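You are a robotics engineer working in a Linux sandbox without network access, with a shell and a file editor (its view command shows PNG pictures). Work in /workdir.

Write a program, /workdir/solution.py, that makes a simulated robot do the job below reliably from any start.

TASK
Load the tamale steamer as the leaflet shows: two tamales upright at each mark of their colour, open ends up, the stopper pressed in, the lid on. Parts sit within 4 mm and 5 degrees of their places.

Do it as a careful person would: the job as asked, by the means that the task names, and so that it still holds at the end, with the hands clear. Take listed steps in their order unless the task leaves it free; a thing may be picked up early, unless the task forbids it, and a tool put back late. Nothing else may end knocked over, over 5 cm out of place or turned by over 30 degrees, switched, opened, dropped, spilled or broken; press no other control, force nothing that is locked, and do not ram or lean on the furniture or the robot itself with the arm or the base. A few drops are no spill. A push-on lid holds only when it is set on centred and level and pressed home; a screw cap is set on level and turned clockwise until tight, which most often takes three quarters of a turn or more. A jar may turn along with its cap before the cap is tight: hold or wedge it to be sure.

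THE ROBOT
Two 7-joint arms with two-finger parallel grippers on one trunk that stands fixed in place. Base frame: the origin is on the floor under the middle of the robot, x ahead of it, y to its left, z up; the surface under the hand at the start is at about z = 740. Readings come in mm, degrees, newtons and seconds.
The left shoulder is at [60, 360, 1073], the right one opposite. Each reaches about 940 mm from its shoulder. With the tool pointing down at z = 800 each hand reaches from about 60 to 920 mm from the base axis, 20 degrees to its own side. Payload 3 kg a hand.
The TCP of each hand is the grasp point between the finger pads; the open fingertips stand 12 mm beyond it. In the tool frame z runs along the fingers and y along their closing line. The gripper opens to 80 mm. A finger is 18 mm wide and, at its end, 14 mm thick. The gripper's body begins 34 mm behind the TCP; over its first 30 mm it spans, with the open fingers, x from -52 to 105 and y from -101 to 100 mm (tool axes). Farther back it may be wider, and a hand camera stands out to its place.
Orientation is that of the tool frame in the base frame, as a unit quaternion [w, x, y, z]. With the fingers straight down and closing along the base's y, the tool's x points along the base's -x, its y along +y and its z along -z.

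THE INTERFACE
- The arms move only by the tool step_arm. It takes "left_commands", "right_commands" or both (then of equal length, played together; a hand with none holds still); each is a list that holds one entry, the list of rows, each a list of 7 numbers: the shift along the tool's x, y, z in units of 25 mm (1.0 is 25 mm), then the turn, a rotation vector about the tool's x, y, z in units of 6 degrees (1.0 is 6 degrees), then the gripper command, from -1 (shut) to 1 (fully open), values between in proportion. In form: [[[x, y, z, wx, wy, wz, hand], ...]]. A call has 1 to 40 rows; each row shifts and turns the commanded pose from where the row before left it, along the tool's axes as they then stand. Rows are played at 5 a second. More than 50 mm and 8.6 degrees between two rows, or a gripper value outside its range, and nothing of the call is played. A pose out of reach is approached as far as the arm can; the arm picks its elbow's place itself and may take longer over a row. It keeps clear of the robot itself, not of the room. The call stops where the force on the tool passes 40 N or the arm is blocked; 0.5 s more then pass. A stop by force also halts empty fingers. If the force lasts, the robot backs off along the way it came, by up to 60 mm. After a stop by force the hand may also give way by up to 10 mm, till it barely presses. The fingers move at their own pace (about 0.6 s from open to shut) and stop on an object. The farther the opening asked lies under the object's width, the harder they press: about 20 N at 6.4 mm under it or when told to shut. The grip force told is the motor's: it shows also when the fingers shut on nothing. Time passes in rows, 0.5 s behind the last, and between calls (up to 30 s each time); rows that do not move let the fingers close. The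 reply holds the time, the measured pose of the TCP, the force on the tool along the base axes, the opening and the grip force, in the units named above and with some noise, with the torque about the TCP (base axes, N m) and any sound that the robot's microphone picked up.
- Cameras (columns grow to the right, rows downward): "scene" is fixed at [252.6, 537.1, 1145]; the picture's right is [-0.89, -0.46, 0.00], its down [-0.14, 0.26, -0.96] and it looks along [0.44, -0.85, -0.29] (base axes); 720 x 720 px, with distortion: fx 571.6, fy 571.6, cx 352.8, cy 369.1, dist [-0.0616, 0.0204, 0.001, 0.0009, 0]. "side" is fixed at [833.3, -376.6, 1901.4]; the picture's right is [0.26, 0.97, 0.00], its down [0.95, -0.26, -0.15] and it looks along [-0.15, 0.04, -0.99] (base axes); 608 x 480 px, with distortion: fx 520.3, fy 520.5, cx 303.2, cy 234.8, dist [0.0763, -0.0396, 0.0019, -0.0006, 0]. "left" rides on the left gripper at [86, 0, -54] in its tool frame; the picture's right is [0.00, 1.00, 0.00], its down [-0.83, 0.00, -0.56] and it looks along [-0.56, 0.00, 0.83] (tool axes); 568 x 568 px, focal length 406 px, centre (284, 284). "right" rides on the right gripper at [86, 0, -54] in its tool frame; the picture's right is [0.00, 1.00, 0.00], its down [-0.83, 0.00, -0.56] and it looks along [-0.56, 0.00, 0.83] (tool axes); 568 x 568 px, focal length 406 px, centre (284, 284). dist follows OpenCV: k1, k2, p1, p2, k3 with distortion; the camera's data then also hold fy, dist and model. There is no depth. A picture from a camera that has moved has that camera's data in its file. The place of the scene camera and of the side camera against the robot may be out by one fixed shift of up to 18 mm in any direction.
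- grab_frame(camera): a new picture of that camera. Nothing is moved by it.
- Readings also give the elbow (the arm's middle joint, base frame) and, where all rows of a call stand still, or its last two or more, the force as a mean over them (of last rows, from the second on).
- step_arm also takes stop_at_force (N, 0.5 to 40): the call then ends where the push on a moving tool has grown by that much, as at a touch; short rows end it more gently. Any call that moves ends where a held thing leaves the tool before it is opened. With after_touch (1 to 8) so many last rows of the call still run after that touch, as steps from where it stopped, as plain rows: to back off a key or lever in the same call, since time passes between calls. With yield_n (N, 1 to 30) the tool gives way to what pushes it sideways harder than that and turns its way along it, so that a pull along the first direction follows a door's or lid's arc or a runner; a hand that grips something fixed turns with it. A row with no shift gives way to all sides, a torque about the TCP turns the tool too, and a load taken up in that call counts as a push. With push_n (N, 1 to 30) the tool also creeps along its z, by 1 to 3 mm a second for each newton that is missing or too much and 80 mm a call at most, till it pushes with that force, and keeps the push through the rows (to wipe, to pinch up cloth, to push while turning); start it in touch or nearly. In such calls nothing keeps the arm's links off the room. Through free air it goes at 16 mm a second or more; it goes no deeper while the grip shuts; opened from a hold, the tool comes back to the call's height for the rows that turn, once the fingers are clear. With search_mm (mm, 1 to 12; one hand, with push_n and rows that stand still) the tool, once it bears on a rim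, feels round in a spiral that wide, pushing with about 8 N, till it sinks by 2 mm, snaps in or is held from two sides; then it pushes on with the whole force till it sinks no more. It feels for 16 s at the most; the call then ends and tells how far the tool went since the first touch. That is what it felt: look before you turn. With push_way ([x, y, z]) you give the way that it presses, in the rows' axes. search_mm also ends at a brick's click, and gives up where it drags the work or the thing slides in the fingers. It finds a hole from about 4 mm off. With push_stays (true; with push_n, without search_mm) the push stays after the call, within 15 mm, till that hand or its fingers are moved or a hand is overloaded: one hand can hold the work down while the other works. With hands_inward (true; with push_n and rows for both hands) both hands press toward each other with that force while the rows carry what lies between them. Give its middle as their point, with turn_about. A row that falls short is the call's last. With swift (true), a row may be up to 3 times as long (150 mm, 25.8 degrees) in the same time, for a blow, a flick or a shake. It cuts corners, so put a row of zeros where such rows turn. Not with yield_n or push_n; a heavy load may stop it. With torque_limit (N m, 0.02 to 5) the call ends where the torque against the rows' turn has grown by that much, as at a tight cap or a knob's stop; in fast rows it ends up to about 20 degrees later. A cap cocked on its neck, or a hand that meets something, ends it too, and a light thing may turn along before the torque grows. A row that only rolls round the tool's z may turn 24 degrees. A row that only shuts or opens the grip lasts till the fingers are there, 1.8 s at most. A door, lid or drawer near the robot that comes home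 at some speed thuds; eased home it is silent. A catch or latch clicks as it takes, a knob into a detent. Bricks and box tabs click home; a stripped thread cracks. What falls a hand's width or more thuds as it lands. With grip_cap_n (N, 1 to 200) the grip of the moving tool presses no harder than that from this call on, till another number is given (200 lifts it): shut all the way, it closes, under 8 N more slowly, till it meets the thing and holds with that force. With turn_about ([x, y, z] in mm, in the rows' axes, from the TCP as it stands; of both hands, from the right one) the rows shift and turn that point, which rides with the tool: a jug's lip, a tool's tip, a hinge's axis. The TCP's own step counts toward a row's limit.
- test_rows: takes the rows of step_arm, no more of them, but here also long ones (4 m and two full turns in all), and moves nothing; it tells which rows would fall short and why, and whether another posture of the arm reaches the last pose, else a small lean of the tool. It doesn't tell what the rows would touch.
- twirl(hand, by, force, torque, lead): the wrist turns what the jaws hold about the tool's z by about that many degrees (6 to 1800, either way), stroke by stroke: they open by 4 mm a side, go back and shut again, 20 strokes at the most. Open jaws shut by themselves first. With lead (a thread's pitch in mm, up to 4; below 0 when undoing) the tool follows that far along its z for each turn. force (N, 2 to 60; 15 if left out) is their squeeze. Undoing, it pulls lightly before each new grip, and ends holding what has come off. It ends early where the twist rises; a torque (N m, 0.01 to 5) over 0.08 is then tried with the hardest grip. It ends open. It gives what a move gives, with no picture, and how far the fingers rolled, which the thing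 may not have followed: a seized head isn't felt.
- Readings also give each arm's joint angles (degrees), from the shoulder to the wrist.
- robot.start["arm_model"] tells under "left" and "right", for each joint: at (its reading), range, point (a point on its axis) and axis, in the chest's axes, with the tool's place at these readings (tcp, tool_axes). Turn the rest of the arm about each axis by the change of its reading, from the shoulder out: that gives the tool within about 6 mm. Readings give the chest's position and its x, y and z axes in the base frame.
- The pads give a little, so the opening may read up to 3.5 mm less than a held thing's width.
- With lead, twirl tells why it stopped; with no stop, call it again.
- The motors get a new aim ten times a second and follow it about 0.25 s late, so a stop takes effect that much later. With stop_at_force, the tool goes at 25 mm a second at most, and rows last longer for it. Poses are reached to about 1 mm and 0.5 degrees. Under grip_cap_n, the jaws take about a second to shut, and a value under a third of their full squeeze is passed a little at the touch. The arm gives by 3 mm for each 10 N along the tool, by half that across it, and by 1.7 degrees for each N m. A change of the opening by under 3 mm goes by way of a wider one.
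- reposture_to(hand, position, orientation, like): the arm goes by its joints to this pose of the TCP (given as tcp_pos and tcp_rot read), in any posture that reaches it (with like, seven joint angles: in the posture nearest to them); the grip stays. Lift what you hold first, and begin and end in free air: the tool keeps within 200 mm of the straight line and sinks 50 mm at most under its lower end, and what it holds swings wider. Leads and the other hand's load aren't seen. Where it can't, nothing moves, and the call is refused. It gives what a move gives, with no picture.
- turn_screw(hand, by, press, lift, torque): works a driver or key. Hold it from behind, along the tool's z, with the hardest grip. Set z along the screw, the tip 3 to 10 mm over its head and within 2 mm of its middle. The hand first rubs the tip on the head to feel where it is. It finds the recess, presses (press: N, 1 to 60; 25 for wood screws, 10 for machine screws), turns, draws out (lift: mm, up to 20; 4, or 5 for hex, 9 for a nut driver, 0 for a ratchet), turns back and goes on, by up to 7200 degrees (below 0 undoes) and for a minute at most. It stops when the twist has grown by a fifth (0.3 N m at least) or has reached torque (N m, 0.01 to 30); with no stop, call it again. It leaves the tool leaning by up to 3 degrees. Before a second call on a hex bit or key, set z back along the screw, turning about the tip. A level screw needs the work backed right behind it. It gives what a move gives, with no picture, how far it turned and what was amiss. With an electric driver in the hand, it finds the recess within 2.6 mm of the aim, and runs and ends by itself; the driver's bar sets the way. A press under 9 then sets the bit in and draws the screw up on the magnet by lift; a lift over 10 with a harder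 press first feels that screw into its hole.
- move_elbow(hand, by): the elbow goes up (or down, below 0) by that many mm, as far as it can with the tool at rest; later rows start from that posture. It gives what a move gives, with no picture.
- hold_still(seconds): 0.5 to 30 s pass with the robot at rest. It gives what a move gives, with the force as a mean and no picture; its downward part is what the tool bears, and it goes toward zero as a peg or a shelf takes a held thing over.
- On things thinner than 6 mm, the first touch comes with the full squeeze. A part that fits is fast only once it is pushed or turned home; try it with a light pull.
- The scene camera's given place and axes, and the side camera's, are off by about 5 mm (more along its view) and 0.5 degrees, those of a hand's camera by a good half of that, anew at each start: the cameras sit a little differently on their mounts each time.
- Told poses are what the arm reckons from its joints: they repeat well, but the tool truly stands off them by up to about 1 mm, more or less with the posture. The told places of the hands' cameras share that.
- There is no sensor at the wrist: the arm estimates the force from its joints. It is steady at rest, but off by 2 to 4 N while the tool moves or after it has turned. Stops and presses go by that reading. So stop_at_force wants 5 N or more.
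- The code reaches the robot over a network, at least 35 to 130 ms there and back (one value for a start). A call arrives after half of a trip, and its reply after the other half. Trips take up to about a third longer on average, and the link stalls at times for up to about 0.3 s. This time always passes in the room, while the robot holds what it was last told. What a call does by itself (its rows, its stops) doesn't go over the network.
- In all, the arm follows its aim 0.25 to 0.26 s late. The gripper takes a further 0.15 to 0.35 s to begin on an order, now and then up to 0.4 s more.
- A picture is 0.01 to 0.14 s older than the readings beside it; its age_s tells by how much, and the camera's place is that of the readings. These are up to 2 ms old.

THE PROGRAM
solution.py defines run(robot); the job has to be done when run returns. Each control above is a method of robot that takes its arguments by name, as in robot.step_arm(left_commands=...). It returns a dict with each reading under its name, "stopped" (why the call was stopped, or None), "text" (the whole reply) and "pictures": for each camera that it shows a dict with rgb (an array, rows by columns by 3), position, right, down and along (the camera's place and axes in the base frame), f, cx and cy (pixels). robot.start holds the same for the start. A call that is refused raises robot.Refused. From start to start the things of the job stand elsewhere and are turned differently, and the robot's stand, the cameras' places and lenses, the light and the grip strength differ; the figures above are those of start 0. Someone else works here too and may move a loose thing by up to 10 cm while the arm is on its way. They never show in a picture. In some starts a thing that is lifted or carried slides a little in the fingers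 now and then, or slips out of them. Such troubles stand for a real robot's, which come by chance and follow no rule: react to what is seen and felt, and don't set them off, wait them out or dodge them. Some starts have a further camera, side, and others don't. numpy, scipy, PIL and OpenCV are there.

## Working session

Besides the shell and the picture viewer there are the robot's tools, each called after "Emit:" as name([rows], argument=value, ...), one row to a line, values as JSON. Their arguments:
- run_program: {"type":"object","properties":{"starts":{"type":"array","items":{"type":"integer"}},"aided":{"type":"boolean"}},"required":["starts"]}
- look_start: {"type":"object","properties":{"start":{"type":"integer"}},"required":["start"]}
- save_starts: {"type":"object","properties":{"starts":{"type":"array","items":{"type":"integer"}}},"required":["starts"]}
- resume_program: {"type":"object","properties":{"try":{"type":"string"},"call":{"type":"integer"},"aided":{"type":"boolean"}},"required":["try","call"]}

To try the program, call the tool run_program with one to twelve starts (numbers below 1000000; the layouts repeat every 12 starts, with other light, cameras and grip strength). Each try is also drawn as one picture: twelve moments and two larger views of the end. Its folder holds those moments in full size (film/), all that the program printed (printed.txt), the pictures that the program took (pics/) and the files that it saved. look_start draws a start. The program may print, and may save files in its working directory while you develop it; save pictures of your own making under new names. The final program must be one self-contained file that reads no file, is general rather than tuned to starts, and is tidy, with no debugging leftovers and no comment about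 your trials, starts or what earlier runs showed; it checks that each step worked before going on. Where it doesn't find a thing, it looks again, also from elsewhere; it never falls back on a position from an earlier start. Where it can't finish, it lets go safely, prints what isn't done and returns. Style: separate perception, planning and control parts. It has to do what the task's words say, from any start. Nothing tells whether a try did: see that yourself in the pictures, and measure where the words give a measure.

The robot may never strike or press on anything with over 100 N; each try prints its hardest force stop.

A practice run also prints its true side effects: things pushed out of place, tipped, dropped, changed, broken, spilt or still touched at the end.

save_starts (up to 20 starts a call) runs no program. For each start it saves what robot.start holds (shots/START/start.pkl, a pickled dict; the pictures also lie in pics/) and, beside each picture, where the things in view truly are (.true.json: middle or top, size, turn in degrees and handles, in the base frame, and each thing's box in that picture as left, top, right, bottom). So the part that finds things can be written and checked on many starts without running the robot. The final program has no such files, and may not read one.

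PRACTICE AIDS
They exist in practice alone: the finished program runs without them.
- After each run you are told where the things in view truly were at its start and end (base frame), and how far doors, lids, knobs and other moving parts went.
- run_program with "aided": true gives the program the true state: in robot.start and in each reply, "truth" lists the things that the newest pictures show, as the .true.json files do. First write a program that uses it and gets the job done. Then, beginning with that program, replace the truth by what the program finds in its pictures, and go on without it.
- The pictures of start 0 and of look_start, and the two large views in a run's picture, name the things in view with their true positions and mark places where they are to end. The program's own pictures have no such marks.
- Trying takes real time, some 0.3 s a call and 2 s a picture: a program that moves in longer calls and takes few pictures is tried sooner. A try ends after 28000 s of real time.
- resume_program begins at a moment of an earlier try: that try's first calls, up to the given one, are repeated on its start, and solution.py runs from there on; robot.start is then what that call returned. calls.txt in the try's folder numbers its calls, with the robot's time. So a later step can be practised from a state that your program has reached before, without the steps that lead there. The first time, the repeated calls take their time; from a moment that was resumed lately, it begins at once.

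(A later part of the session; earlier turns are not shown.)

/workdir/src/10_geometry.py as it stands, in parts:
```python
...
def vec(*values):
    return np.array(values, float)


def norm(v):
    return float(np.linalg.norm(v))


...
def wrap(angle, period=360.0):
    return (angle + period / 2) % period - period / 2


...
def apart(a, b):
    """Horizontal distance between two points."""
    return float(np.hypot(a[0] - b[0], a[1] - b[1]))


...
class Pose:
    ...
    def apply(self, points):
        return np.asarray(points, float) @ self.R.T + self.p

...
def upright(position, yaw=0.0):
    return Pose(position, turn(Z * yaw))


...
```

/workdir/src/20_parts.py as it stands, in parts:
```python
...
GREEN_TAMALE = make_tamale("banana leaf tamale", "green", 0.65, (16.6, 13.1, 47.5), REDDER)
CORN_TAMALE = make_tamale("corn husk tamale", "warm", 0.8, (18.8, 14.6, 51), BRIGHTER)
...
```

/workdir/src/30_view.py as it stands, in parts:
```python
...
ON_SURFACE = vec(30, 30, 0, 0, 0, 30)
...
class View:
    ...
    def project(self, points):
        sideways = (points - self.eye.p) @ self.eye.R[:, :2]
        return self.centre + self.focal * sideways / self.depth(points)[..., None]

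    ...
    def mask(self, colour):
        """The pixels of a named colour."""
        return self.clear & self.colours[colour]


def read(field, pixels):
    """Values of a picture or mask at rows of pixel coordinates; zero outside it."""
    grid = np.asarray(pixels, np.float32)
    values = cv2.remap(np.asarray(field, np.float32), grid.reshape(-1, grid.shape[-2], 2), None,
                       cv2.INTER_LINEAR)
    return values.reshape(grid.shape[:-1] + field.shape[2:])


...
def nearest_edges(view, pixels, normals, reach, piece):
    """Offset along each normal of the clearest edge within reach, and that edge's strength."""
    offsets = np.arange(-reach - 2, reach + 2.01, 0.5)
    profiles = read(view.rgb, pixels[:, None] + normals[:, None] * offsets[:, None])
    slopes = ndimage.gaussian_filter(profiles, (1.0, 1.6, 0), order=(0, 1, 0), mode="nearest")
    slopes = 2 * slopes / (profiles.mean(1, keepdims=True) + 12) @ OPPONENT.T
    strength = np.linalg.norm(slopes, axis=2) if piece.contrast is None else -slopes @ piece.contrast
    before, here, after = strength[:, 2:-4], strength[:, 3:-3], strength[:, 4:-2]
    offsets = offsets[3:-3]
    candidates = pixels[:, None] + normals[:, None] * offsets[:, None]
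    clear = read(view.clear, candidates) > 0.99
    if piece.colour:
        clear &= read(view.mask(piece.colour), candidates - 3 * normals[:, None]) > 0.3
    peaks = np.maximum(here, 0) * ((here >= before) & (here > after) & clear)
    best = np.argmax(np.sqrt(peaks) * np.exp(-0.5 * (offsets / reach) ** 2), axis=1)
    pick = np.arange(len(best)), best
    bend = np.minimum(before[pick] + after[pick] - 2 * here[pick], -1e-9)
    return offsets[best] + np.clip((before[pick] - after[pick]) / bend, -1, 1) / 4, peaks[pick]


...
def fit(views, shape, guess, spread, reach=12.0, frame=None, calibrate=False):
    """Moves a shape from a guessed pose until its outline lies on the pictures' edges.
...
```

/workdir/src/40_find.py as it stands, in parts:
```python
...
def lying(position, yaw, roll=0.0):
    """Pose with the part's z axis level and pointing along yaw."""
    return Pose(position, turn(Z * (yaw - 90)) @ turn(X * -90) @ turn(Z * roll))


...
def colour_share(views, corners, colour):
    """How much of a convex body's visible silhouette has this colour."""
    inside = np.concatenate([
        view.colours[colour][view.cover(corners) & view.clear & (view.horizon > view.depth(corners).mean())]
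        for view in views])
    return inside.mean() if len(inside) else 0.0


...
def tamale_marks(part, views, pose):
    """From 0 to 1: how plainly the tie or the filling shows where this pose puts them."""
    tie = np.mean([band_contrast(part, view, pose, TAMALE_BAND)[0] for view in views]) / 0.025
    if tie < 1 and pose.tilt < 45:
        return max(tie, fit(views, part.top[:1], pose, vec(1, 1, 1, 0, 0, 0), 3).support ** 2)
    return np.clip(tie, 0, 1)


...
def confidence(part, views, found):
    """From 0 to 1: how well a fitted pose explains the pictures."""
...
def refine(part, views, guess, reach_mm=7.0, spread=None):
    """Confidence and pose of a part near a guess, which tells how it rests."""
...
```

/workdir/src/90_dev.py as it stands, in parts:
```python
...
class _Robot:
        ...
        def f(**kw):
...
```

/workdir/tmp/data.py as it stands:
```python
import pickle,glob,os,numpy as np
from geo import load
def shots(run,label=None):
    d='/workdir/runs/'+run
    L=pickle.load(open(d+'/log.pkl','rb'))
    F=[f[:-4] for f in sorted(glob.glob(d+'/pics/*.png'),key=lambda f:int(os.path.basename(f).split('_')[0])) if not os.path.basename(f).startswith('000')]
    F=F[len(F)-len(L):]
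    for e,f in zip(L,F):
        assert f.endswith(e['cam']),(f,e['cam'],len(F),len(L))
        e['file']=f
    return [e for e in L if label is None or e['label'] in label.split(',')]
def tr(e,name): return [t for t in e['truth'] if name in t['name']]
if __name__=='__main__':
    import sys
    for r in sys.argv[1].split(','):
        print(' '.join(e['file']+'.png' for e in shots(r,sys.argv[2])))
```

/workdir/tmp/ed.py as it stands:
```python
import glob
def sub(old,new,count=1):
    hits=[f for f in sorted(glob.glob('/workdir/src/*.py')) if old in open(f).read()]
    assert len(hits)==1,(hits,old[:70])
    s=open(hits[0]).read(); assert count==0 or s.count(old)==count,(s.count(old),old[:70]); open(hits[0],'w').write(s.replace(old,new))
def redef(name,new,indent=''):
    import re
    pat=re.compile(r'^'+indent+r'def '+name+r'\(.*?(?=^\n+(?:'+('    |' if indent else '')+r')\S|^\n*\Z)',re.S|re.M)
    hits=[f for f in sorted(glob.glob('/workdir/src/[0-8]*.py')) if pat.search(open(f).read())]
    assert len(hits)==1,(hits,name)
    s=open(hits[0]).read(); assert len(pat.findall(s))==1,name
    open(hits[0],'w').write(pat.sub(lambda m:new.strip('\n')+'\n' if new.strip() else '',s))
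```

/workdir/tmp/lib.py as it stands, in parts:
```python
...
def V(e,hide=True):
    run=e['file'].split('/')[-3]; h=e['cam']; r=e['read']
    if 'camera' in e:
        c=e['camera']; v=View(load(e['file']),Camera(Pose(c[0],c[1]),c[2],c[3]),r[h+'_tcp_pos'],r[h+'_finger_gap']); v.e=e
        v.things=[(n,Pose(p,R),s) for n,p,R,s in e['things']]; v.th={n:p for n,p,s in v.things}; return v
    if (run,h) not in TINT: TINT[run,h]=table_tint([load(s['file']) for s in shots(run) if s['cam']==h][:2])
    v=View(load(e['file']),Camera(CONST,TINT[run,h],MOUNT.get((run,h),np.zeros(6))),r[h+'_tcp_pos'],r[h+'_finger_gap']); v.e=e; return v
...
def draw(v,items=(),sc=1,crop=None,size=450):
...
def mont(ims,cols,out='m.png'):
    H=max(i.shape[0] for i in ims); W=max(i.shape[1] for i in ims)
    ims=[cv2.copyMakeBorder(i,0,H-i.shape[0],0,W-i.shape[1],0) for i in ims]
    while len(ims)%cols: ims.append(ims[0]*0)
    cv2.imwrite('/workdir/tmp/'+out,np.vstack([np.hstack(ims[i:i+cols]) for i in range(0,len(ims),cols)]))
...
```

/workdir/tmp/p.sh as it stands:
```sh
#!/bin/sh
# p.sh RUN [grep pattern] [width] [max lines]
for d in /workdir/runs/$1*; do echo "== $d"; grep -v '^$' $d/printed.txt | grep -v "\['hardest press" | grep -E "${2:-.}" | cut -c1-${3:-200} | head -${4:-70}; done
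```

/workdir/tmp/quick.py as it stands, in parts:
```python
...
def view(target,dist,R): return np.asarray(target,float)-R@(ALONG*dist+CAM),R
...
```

```bash
cd /workdir; tmp/p.sh 023 'Load|Not in|loaded|Error|leant|arm was|False' 150 22
```

```text
== /workdir/runs/023_start11
Loading the rack: the fingers closed to 0 mm, not on the rack.
Loading the narrow divider: it slipped out of the left hand.
Loading the banana leaf tamale: it slipped out of the right hand.
Loading the banana leaf tamale: it slipped out of the right hand.
  [434 813] judge banana False [-2.9 -1.6  0. ] [0.  0.  5.5] sup 0.22 pot [ 765.  -239.4  740.8] 0.2  0.3 ERR [  9.1 -23.3 132.6] (136.0 0)
Loading the banana leaf tamale: it slipped out of the right hand.
  [481 921] judge banana False [-4.1 -1.5  0. ] [0.  0.  0.2] sup 0.21 pot [ 765.1 -239.4  740.6] 0.2  0.3 ERR [-49.6   3.7  84.6] (48.0 114)
Loading the banana leaf tamale: something is in its way.
Loading the banana leaf tamale: something is in its way.
Loading the banana leaf tamale: something is in its way.
  [638 1250] judge banana False [ 4.7 -1.4  0. ] [ 0.   0.  10.2] sup 0.93 pot [ 765.3 -239.5  740.7] 0.2  0.0 err [-0.5 -0.   0.7] (146.0 0)
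  [640 1251] judge banana False [ 4.8 -1.4  0. ] [ 0.   0.  10.4] sup 0.92 pot [ 765.  -239.6  740.9] 0.2  0.0 err [-0.6 -0.2  0.9] (146.0 0)
Loading the banana leaf tamale: the fingers met something on their way down.
  [650 1274] judge banana False [ 4.7 -1.4  0. ] [ 0.   0.  10.3] sup 0.92 pot [ 765.2 -239.3  740.6] 0.2  0.0 err [-0.5  0.1  0.6] (146.0 0)
Loading the banana leaf tamale: the fingers met something on their way down.
  [660 1296] judge banana False [ 4.8 -1.3  0. ] [ 0.   0.  10.6] sup 0.92 pot [ 765.2 -239.6  740.7] 0.2  0.0 err [-0.4 -0.2  0.7] (146.0 0)
Loading the banana leaf tamale: the fingers met something on their way down.
  [670 1326] judge banana False [ 4.6 -1.4  0. ] [ 0.   0.  10.7] sup 0.91 pot [ 765.2 -239.4  740.8] 0.2  0.0 err [-0.6  0.1  0.8] (146.0 0)
Loading the banana leaf tamale: the fingers met something on their way down.
  [688 1384] judge banana False [ 4.6 -1.4  0. ] [ 0.  0. 10.] sup 0.94 pot [ 765.1 -239.3  740.9] 0.2  0.0 err [-0.6  0.1  0.9] (146.0 0)
Loading the banana leaf tamale: the fingers met something on their way down.
  [708 1447] judge banana False [ 4.8 -1.4  0. ] [ 0.   0.  10.6] sup 0.91 pot [ 765.1 -239.3  740.3] 0.2  0.0 err [-0.5  0.1  0.3] (146.0 0)
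== /workdir/runs/023_start4
Loading the rack: it slipped out of the right hand.
Loading the narrow divider: it slipped out of the left hand.
Loading the banana leaf tamale: it slipped out of the right hand.
Loading the banana leaf tamale: it slipped out of the right hand.
Loading the banana leaf tamale: it slipped out of the right hand.
Loading the banana leaf tamale: it slipped out of the right hand.
Loading the banana leaf tamale: it can't be made out.
Loading the banana leaf tamale: it can't be made out.
Loading the banana leaf tamale: it can't be made out.
Loading the banana leaf tamale: it can't be made out.
Loading the banana leaf tamale: it can't be made out.
Loading the banana leaf tamale: it can't be made out.
Loading the banana leaf tamale: it can't be made out.
Not in place: banana leaf tamale, corn husk tamale, corn husk tamale, corn husk tamale, corn husk tamale, lid.
== /workdir/runs/023_start5
Loading the wide divider: it slipped out of the right hand.
  [88 154] judge wide d False [ 0.8 -0.6  0.3] [0.  0.  0.2] sup 0.28 pot [ 765.6 -239.5  740.8] 0.2  0.1 ERR [ 62.5  -1.3 221.5] (-84.0 90)
Loading the banana leaf tamale: it slipped out of the right hand.
  [375 696] judge banana False [0.3 0.6 0. ] [ 0.   0.  -0.8] sup 0.17 pot [ 765.1 -238.4  740.7] 0.7  0.1 ERR [-47.7   5.8  83.4] (52.0 114)
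Loading the banana leaf tamale: it slipped out of the right hand.
  [430 821] judge banana False [0.4 0.8 0. ] [0.  0.  0.7] sup 0.12 pot [ 765.1 -238.7  740.7] 0.7  0.5 ERR [ 11.8 -22.6 132.6] (136.0 0)
Loading the banana leaf tamale: the fingers met something on their way down.
  [448 876] judge banana False [0.3 0.6 0. ] [0.  0.  0.4] sup 0.11 pot [ 764.9 -238.8  740.9] 0.7  0.6 ERR [-0.4 -0.1  3.3] (-24.0 0)
Loading the banana leaf tamale: the fingers met something on their way down.
  [466 932] judge banana False [0.4 0.5 0. ] [ 0.   0.  -0.4] sup 0.14 pot [ 765.1 -238.5  740.9] 0.7  2.9 ERR [-1.9  1.2  2.8] (-24.0 0)
Loading the banana leaf tamale: the fingers met something on their way down.
  [484 997] judge banana False [0.3 0.5 0. ] [ 0.   0.  -1.4] sup 0.16 pot [ 765.1 -238.5  741. ] 0.7  0.4 ERR [0.1 0.1 3.8] (-24.0 0)
Loading the banana leaf tamale: the fingers met something on their way down.
  [494 1026] judge banana False [0.5 0.4 0. ] [ 0.   0.  -0.6] sup 0.11 pot [ 765.1 -238.6  740.7] 0.7  0.4 ERR [-0.1  0.3  3.9] (-24.0 0)
Loading the banana leaf tamale: it lies where no hand can grip it.
  [501 1044] judge banana False [0.  0.9 0. ] [ 0.   0.  -1.7] sup 0.13 pot [ 765.2 -238.5  740.8] 0.7  0.4 ERR [0.  0.1 3.5] (-24.0 0)
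Loading the banana leaf tamale: it lies where no hand can grip it.
Not in place: banana leaf tamale, corn husk tamale, corn husk tamale, corn husk tamale, corn husk tamale, lid.
== /workdir/runs/023_start7
Loading the rack: it slipped out of the right hand.
Loading the narrow divider: it slipped out of the left hand.
Loading the narrow divider: it slipped out of the left hand.
Loading the banana leaf tamale: it slipped out of the right hand.
Loading the banana leaf tamale: it slipped out of the right hand.
Loading the banana leaf tamale: it slipped out of the right hand.
  [208 384] judge banana False [-5.3 -0.8  0. ] [ 0.   0.  -1.8] sup 0.39 pot [ 764.6 -241.2  740.6] -0.5  0.4 ERR [184.1  20.5 183.2] (106.0 90)
Loading the banana leaf tamale: the fingers met something on their way down.
Loading the banana leaf tamale: it slipped out of the right hand.
  [281 534] judge banana False [-4.5 -1.8  0. ] [ 0.  0. -1.] sup 0.63 pot [ 764.4 -241.1  740.4] -0.5  0.0 ERR [ 0.8 -3.9 32.4] (136.0 0)
Loading the banana leaf tamale: it lies where no hand can grip it.
  [289 554] judge banana False [-4.8 -1.8  0. ] [ 0.  0. -2.] sup 0.64 pot [ 764.8 -241.1  740.5] -0.5  0.0 ERR [ 1.5 -4.2 32.5] (136.0 0)
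AttributeError: 'NoneType' object has no attribute 'apply'
```

```bash
cd /workdir; tmp/p.sh 023_start7 . 175 200 | grep -v STEP | sed -n '3,12p;22,75p' | grep -v "^    \|File"; tmp/p.sh 023_start7 File 100 | tail -4
```

```text
  [34 62] !! step_arm right [638.6, -240.1, 806.6] [-0.3, -0.9, 2.8]  ['heard: snap']
  [38 66] judge stoppe True [ 0.2  0.4 -0.5] [0. 0. 0.] sup 0.66 pot [ 764.7 -240.5  740.5] -0.1  0.0 err [-1.1 -1.  -0.2] (-161.0 0)
  [47 84] FAKE DROP [764.2, -240.2, 980.4]
Loading the rack: it slipped out of the right hand.
  [52 95] judge rack True [-0.2 -0.1  6.2] [ 0.5 -0.2  0. ] sup 0.91 pot [ 765.3 -240.1  740.6] -0.4  0.6 ERR [ 170.  -261.5   10.8] (144.0 162)
  [89 159] judge wide d True [0.4 0.9 0.7] [0. 0. 0.] sup 0.93 pot [ 764.7 -241.2  740.7] -0.5  0.0 ERR [-1.1  0.2 33.4] (-90.0 0)
Loading the narrow divider: it slipped out of the left hand.
  [107 190] locate narrow [648.1 180.5 789.3] yaw 11 tilt 0.0 err [ 1.1 -0.5  1.3] (11.0 0) score 1.00
Loading the narrow divider: it slipped out of the left hand.
  [122 213] locate narrow [640.9 180.  788.6] yaw 11 tilt 0.0 err [ 0.9 -0.   0.6] (11.0 0) score 1.00
  [198 361] locate banana [499.8 -60.2 793.5] yaw 64 tilt 0.3 err [-0.2 -1.2  1.5] (65.0 0) score 0.84
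  [204 374] !! step_arm right [658.9, -202.4, 1019.8] [2.7, 2.2, -1.5] [  14.   15.    1.  107.   -0.   59. -113.] ['heard: thud', 'stopped in row 15 (right hand): the held th
Loading the banana leaf tamale: it slipped out of the right hand.
  [208 384] judge banana False [-5.3 -0.8  0. ] [ 0.   0.  -1.8] sup 0.39 pot [ 764.6 -241.2  740.6] -0.5  0.4 ERR [184.1  20.5 183.2] (106.0 90)
  [216 400] locate banana [ 435.9 -189.6  757. ] yaw 106 tilt 90.0 err [-0.1 -0.6  1. ] (106.0 90) score 0.85
  [230 427] locate banana [499.7 -60.5 757.1] yaw -30 tilt 89.9 err [-0.3 -1.5  1.1] (-30.0 90) score 0.86
Loading the banana leaf tamale: the fingers met something on their way down.
  [277 524] FAKE DROP [739.8, -182.7, 1022.9]
  [277 524] !! step_arm right [739.8, -182.7, 1022.9] [8.2, 5.5, 2.0] [ -14.   36.   38.   82.  -23.   70. -107.] ['heard: thud']
Loading the banana leaf tamale: it slipped out of the right hand.
  [281 534] judge banana False [-4.5 -1.8  0. ] [ 0.  0. -1.] sup 0.63 pot [ 764.4 -241.1  740.4] -0.5  0.0 ERR [ 0.8 -3.9 32.4] (136.0 0)
  [285 541] locate banana [ 739.1 -187.7  827.6] yaw 140 tilt 0.0 ERR [-3.9 -5.7 31.6] (136.0 0) score 0.77
  [285 541] drag banana [ 739.1 -187.7  827.6] yaw 140 tilt 0.0 ERR [-3.9 -5.7 31.6] (136.0 0)
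Loading the banana leaf tamale: it lies where no hand can grip it.
  [289 554] judge banana False [-4.8 -1.8  0. ] [ 0.  0. -2.] sup 0.64 pot [ 764.8 -241.1  740.5] -0.5  0.0 ERR [ 1.5 -4.2 32.5] (136.0 0)
  [297 572] askew 200 0.63 (array([ 717.4, -185.6,  830.5]), 14)
Traceback (most recent call last):
  File "solution.py", line 1543, in make_out_askew
  File "solution.py", line 725, in surest
  File "solution.py", line 1543, in <genexpr>
  File "solution.py", line 922, in could_rest
```

```bash
cd /workdir/tmp; sed -n '46,54p' ../runs/023_start7/calls.txt | cut -c1-150; cat > t.py <<'E'
from lib import *
ims=[draw(V(e),sc=.7) for e in shots('023_start7') if e['n'] in (52,55,56,57,58,59)][:2]
ims+=[draw(V(e),sc=.7) for e in shots('023_start4','look_into_pot')[:1]]
S=shots('023_start4'); ims+=[draw(V(e),sc=.7) for e in S[-9:-4]]
print([(e['n'],e['label']) for e in S[-9:]])
mont(ims,4)
E
python3 t.py; cd ..; tmp/p.sh 023_start4 . 150 300 | grep -v STEP | awk -F'[][ ]+' '$2>360' | head -20
```

```text
46 80.6 s step_arm
47 84.1 s step_arm
48 85.1 s step_arm
49 86.4 s step_arm
50 90.0 s step_arm
51 95.2 s step_arm
52 95.3 s grab_frame
53 99.5 s step_arm
54 102.6 s step_arm
[(530, 'close_view'), (532, 'close_view'), (534, 'close_view'), (536, 'close_view'), (538, 'close_view'), (540, 'close_view'), (542, 'close_view'), (544, 'close_view'), (546, 'close_view')]
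Loading the rack: it slipped out of the right hand.
Loading the narrow divider: it slipped out of the left hand.
Loading the banana leaf tamale: it slipped out of the right hand.
Loading the banana leaf tamale: it slipped out of the right hand.
Loading the banana leaf tamale: it slipped out of the right hand.
  [364 676] judge banana True [-2.   2.1  0. ] [ 0.   0.  -1.3] sup 0.95 pot [ 765.5 -239.2  740.8] 0.1  0.0 err [0.4 0.3 0.8] (136.0 0)
  [377 702] FAKE DROP [545.3, -432.2, 833.3]
Loading the banana leaf tamale: it slipped out of the right hand.
Loading the banana leaf tamale: it can't be made out.
Loading the banana leaf tamale: it can't be made out.
Loading the banana leaf tamale: it can't be made out.
Loading the banana leaf tamale: it can't be made out.
Loading the banana leaf tamale: it can't be made out.
Loading the banana leaf tamale: it can't be made out.
Loading the banana leaf tamale: it can't be made out.
Not in place: banana leaf tamale, corn husk tamale, corn husk tamale, corn husk tamale, corn husk tamale, lid.
```

View /workdir/tmp/m.png

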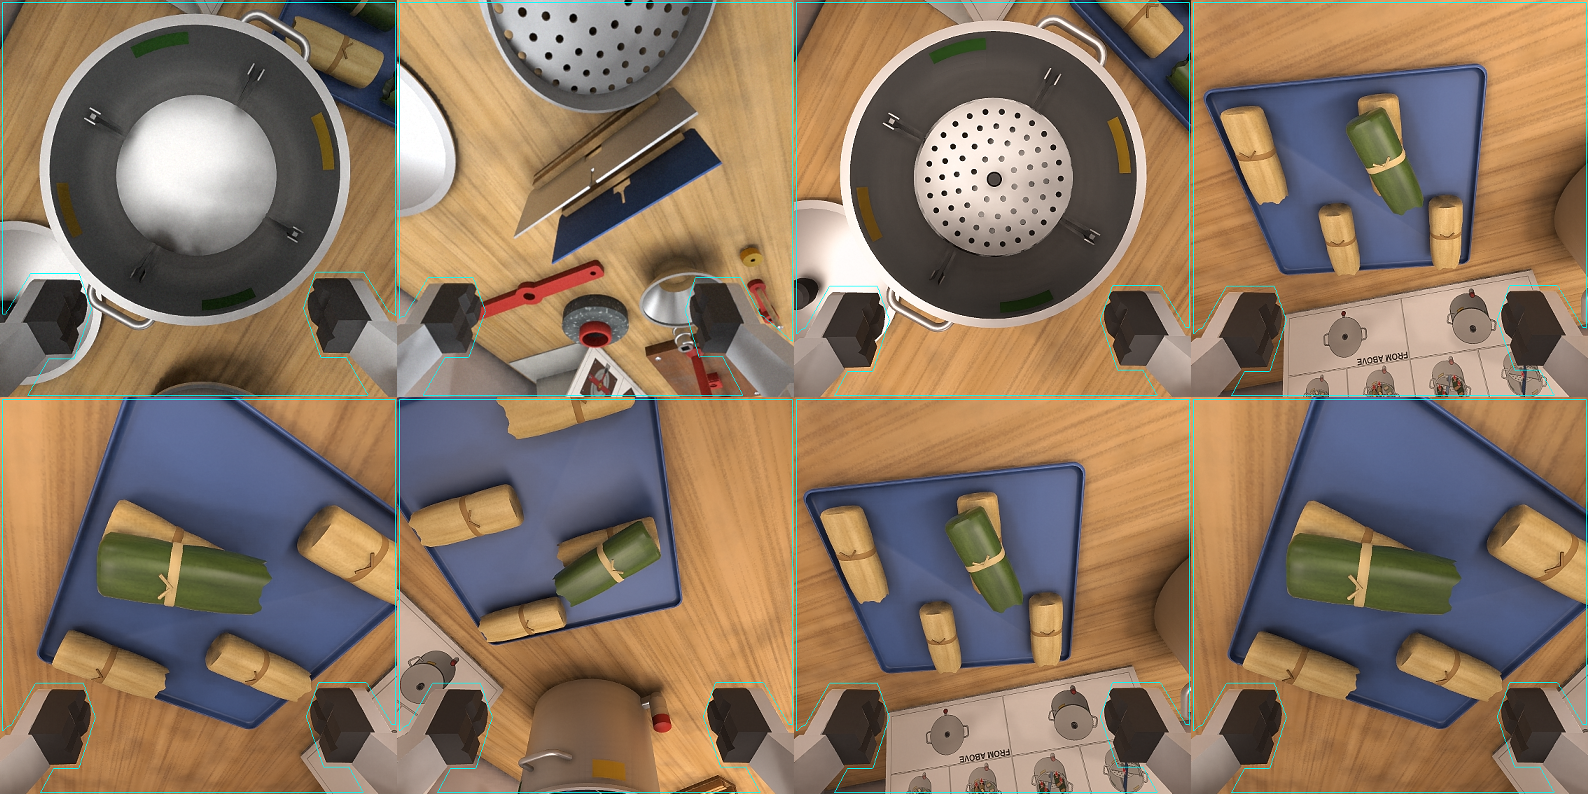

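```bash
cd /workdir; for d in runs/023*; do echo $d $(grep -c "FAKE" $d/printed.txt) fake $(grep -c "slipped out" $d/printed.txt) all; done; cd tmp; cat > t9.py <<'E'
from lib import *
for run in sys.argv[1].split(','):
    last=None
    for e in shots(run):
        T=sorted([(tuple(int(c) for c in t['centre']),int(t['yaw']),t['tilt']) for t in e['truth'] or [] if t['name'].endswith('tamale') and apart(t['centre'],(765,-240))<110 and t['centre'][2]<950])
        if T and T!=last and e['n']>int(sys.argv[2]) and len(T)>=int(sys.argv[3]): print(run[4:],e['n'],e['label'][:9],[t for t in T if t not in (last or [])]); last=T
E
python3 t9.py 023_start5,023_start11 360 3 | grep -v '\[\]' | cut -c1-170 | head -30; cd ..; tmp/p.sh 023_start11 'FAKE|locate|askew|Load|drag' 140 100 | sed -n '1,4p;14,30p'
```

```text
runs/023_start11 4 fake 4 all
runs/023_start4 3 fake 6 all
runs/023_start5 3 fake 3 all
runs/023_start7 3 fake 7 all
start5 361 close_vie [((706, -215, 828), 136, 0), ((739, -181, 828), 136, 0), ((822, -262, 828), 136, 0)]
start5 375 look_into [((767, -242, 877), 52, 114), ((830, -270, 830), 140, 10)]
start5 401 close_vie [((823, -264, 828), 140, 0)]
start5 430 look_into [((711, -268, 828), -24, 0), ((831, -262, 828), 126, 0)]
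start11 392 look_into [((708, -215, 828), 136, 0), ((740, -182, 828), 135, 0), ((823, -264, 828), 135, 0)]
start11 481 look_into [((708, -215, 828), 135, 0), ((768, -241, 877), 48, 114), ((830, -274, 830), 145, 8)]
start11 507 close_vie [((825, -269, 828), 146, 0)]
start11 558 close_vie [((825, -270, 828), 146, 0)]
start11 591 close_vie [((825, -269, 828), 146, 0)]
start11 604 stand_in_ [((825, -270, 828), 146, 0)]
start11 638 look_into [((790, -297, 828), -45, 0), ((825, -269, 828), 146, 0)]
== /workdir/runs/023_start11
Loading the rack: the fingers closed to 0 mm, not on the rack.
  [56 104] locate rack [584.3  19.8 769. ] yaw 1 tilt 0.0 err [ 0.3 -0.2 -0. ] (-90.0 0) score 1.00
  [117 215] FAKE DROP [555.2, 65.5, 954.1]
  [356 659] locate banana [497.7 -57.6 755.3] yaw -17 tilt 88.5 ERR [-3.3  1.4 -0.7] (-30.0 90) score 0.78
  [373 690] locate banana [502.4 -60.5 793.3] yaw 65 tilt 0.0 err [ 0.4 -0.5  1.3] (65.0 0) score 0.71
  [423 790] locate banana [498.3 -59.3 793.2] yaw 65 tilt 0.3 err [ 0.3 -0.3  1.2] (65.0 0) score 0.70
  [430 803] FAKE DROP [760.3, -273.5, 1033.5]
Loading the banana leaf tamale: it slipped out of the right hand.
  [440 825] locate banana [ 603.1 -186.8  757.3] yaw 69 tilt 90.0 err [0.1 0.2 1.3] (69.0 90) score 0.88
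  [455 863] locate banana [500.4 -60.  757.1] yaw -29 tilt 90.0 err [0.4 0.  1.1] (-29.0 90) score 0.84
  [470 899] locate banana [499.4 -59.9 793.6] yaw 65 tilt 0.1 err [-0.6  0.1  1.6] (65.0 0) score 0.75
  [477 911] FAKE DROP [761.3, -272.6, 1034.8]
Loading the banana leaf tamale: it slipped out of the right hand.
  [489 938] askew 200 0.82 (array([ 768.3, -242. ,  878.4]), 114)
  [493 961] locate banana [ 768.5 -241.   877.8] yaw -131 tilt 113.4 err [0.5 0.  0.8] (48.0 114) score 0.97
  [509 991] locate banana [498.4 -57.6 758.1] yaw -30 tilt 89.6 err [0.4 0.4 2.1] (150.0 90) score 0.81
  [528 1032] locate banana [498.3 -60.7 793.2] yaw 65 tilt 0.0 err [0.3 0.3 1.2] (-115.0 0) score 0.67
Loading the banana leaf tamale: something is in its way.
  [560 1097] locate banana [500.1 -60.2 793.3] yaw 156 tilt 0.3 err [ 0.1 -0.2  1.3] (-25.0 0) score 0.73
Loading the banana leaf tamale: something is in its way.
```

```bash
cd /workdir/tmp; cat > t.py <<'E'
from lib import *
S={e['n']:e for e in shots('023_start11')}; ims=[]
for n,pose in ((356,lying((501,-59,756),60)),(528,upright((498,-61,792),65))):
    vs=[V(S[n]),V(S[n-2])]; f=fit(vs,GREEN_TAMALE.shape,pose,ON_SURFACE/5,8)
    print(f.pose.p,f.pose.yaw,f.support,f.seen,colour_share(vs,f.pose.apply(GREEN_TAMALE.shape[-1].corners),'green'),tamale_marks(GREEN_TAMALE,vs,f.pose),confidence(GREEN_TAMALE,vs,f))
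    for v in vs:
        ims.append(draw(v,[(GREEN_TAMALE.shape,f.pose)],crop=1,size=380)); w=copy(v); w.rgb=v.rgb*(.4+.6*v.mask('green')[...,None])+60*v.mask('green')[...,None]; w.rgb=w.rgb.clip(0,255).astype(np.float32); ims.append(draw(w,[(GREEN_TAMALE.shape,f.pose)],crop=1,size=380))
mont(ims,4)
E
python3 t.py
```

```text
[500.95 -59.44 756.  ] -29.92291243073594 0.811255178001599 1.0 0.89873046875 1.0 0.811255178001599
[498.53 -60.46 792.  ] 63.763780440852194 0.6231454005934718 1.0 0.5357345287782759 1.0 0.6231454005934718
```

View /workdir/tmp/m.png

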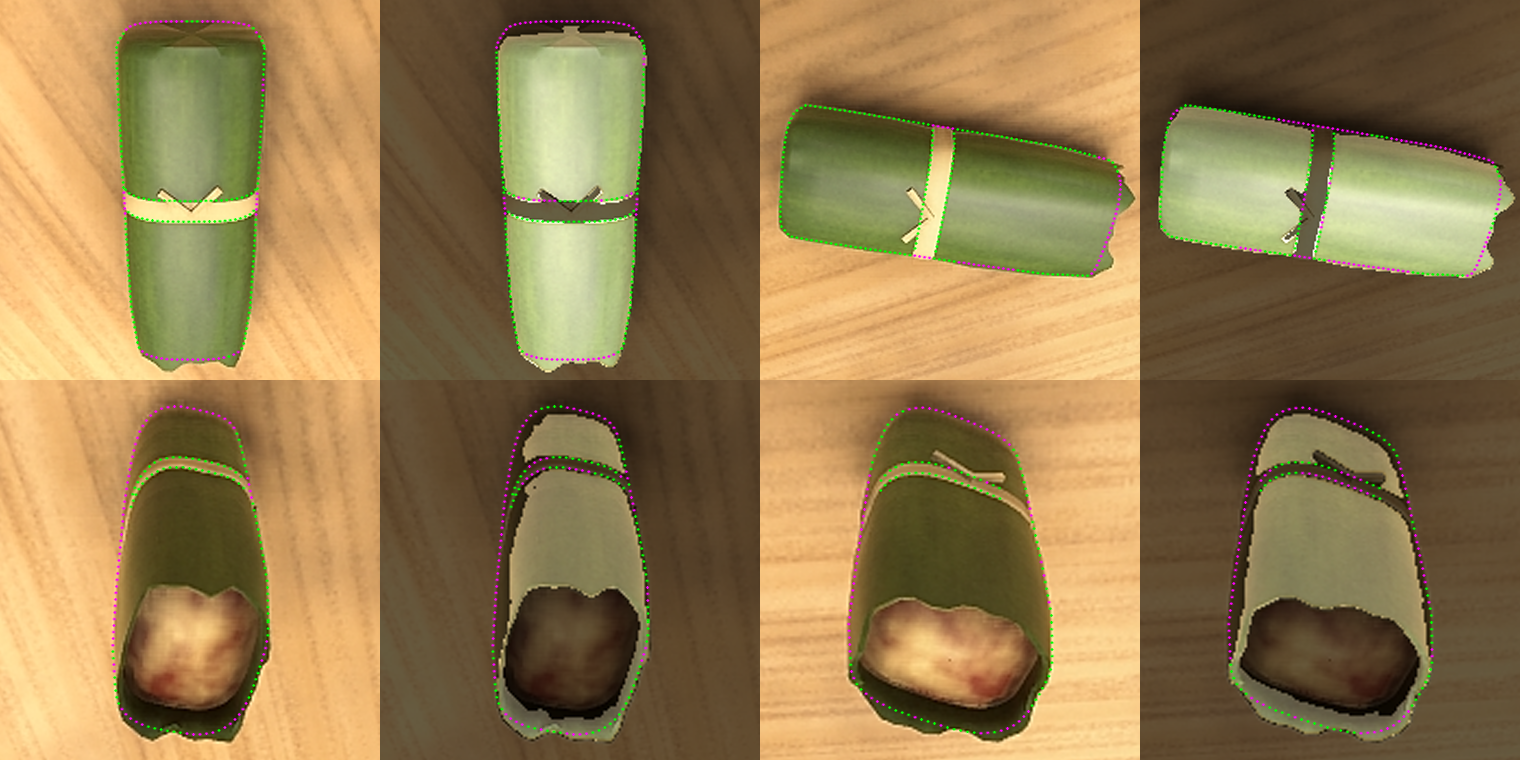

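```bash
cd /workdir/tmp; cat > t10.py <<'E'
# re-fit logged two-view looks at tamales and compare with truth
from lib import *
import lib
def cases(run):
    S=shots(run)
    for a,b,c in zip(S,S[1:],S[2:]):
        if a['label']==b['label']=='close_view' and b['n']-a['n']==2 and c['n']-b['n']>4 and 'tamale' in b['step']:
            v=V(b); T=[t for t in tr(b,b['step']) if t['tilt'] in (0,90)]
            if not T: continue
            t=min(T,key=lambda t:norm(v.project(vec(*t['centre']))-(284,227)))
            if apart(t['centre'],(765,-240))>130 and norm(v.project(vec(*t['centre']))-(284,227))<60: yield (GREEN_TAMALE if 'ban' in b['step'] else CORN_TAMALE),[v,V(a)],t
if __name__=='__main__':
  for run in sys.argv[1].split(','):
    R={}
    for part,vs,t in cases(run):
        k=part.name[0]+str(t['tilt'])
        if len(R.get(k,[]))>=4: continue
        c=vec(*t['centre']); g=upright(c+vec(2,-2,0),t['yaw']+6) if t['tilt']==0 else lying(c+vec(2,-2,0),t['yaw']+93)
        s,p=refine(part,vs,g); R.setdefault(k,[]).append((s,apart(p.p,c),abs(wrap(p.yaw-t['yaw'],180))))
    print(run,*['%s %.2f/%.2f e%.1f y%.1f |'%(k,np.min(r,0)[0],np.mean(r,0)[0],*np.max(r,0)[1:]) for k,r in sorted(R.items())])
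E
R=023_start11,023_start5,023_start4,017_start21,017_start10; python3 t10.py $R; cp ../src/30_view.py /tmp/v.bak; python3 - <<'E'
from ed import *
sub('''            clear &= read(view.mask(piece.colour), candidates - 3 * normals[:, None]) > 0.3'''[4:],'''        inside = candidates - normals[:, None] * vec(3, 7)[:, None, None, None]
        clear &= read(view.mask(piece.colour), inside).max(0) > 0.3''')
E
python3 t10.py $R
```

```text
023_start11 b0 0.71/0.75 e0.5 y0.6 | b90 0.83/0.85 e0.5 y0.4 |
023_start5 b0 0.81/0.84 e0.8 y0.7 | b90 0.83/0.85 e0.9 y0.3 |
023_start4 b0 0.80/0.82 e0.5 y0.5 | b90 0.86/0.86 e0.4 y0.3 |
017_start21 b0 0.86/0.88 e1.3 y0.4 | b90 0.87/0.87 e1.5 y0.3 | c0 0.90/0.91 e0.8 y1.6 | c90 0.93/0.95 e1.3 y0.3 |
017_start10 b0 0.80/0.82 e1.7 y1.1 | b90 0.84/0.85 e1.4 y0.2 | c0 0.88/0.89 e1.1 y0.6 | c90 0.89/0.92 e1.5 y0.1 |
023_start11 b0 0.88/0.89 e0.5 y0.8 | b90 0.86/0.90 e0.5 y0.4 |
023_start5 b0 0.84/0.87 e0.8 y0.8 | b90 0.89/0.89 e0.9 y0.3 |
023_start4 b0 0.90/0.91 e0.5 y0.4 | b90 0.90/0.90 e0.4 y0.3 |
017_start21 b0 0.87/0.89 e1.3 y0.4 | b90 0.91/0.91 e1.5 y0.3 | c0 0.90/0.91 e0.8 y1.6 | c90 0.93/0.95 e1.3 y0.3 |
017_start10 b0 0.84/0.85 e1.7 y1.1 | b90 0.89/0.89 e1.3 y0.2 | c0 0.88/0.89 e1.1 y0.6 | c90 0.89/0.92 e1.5 y0.1 |
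```

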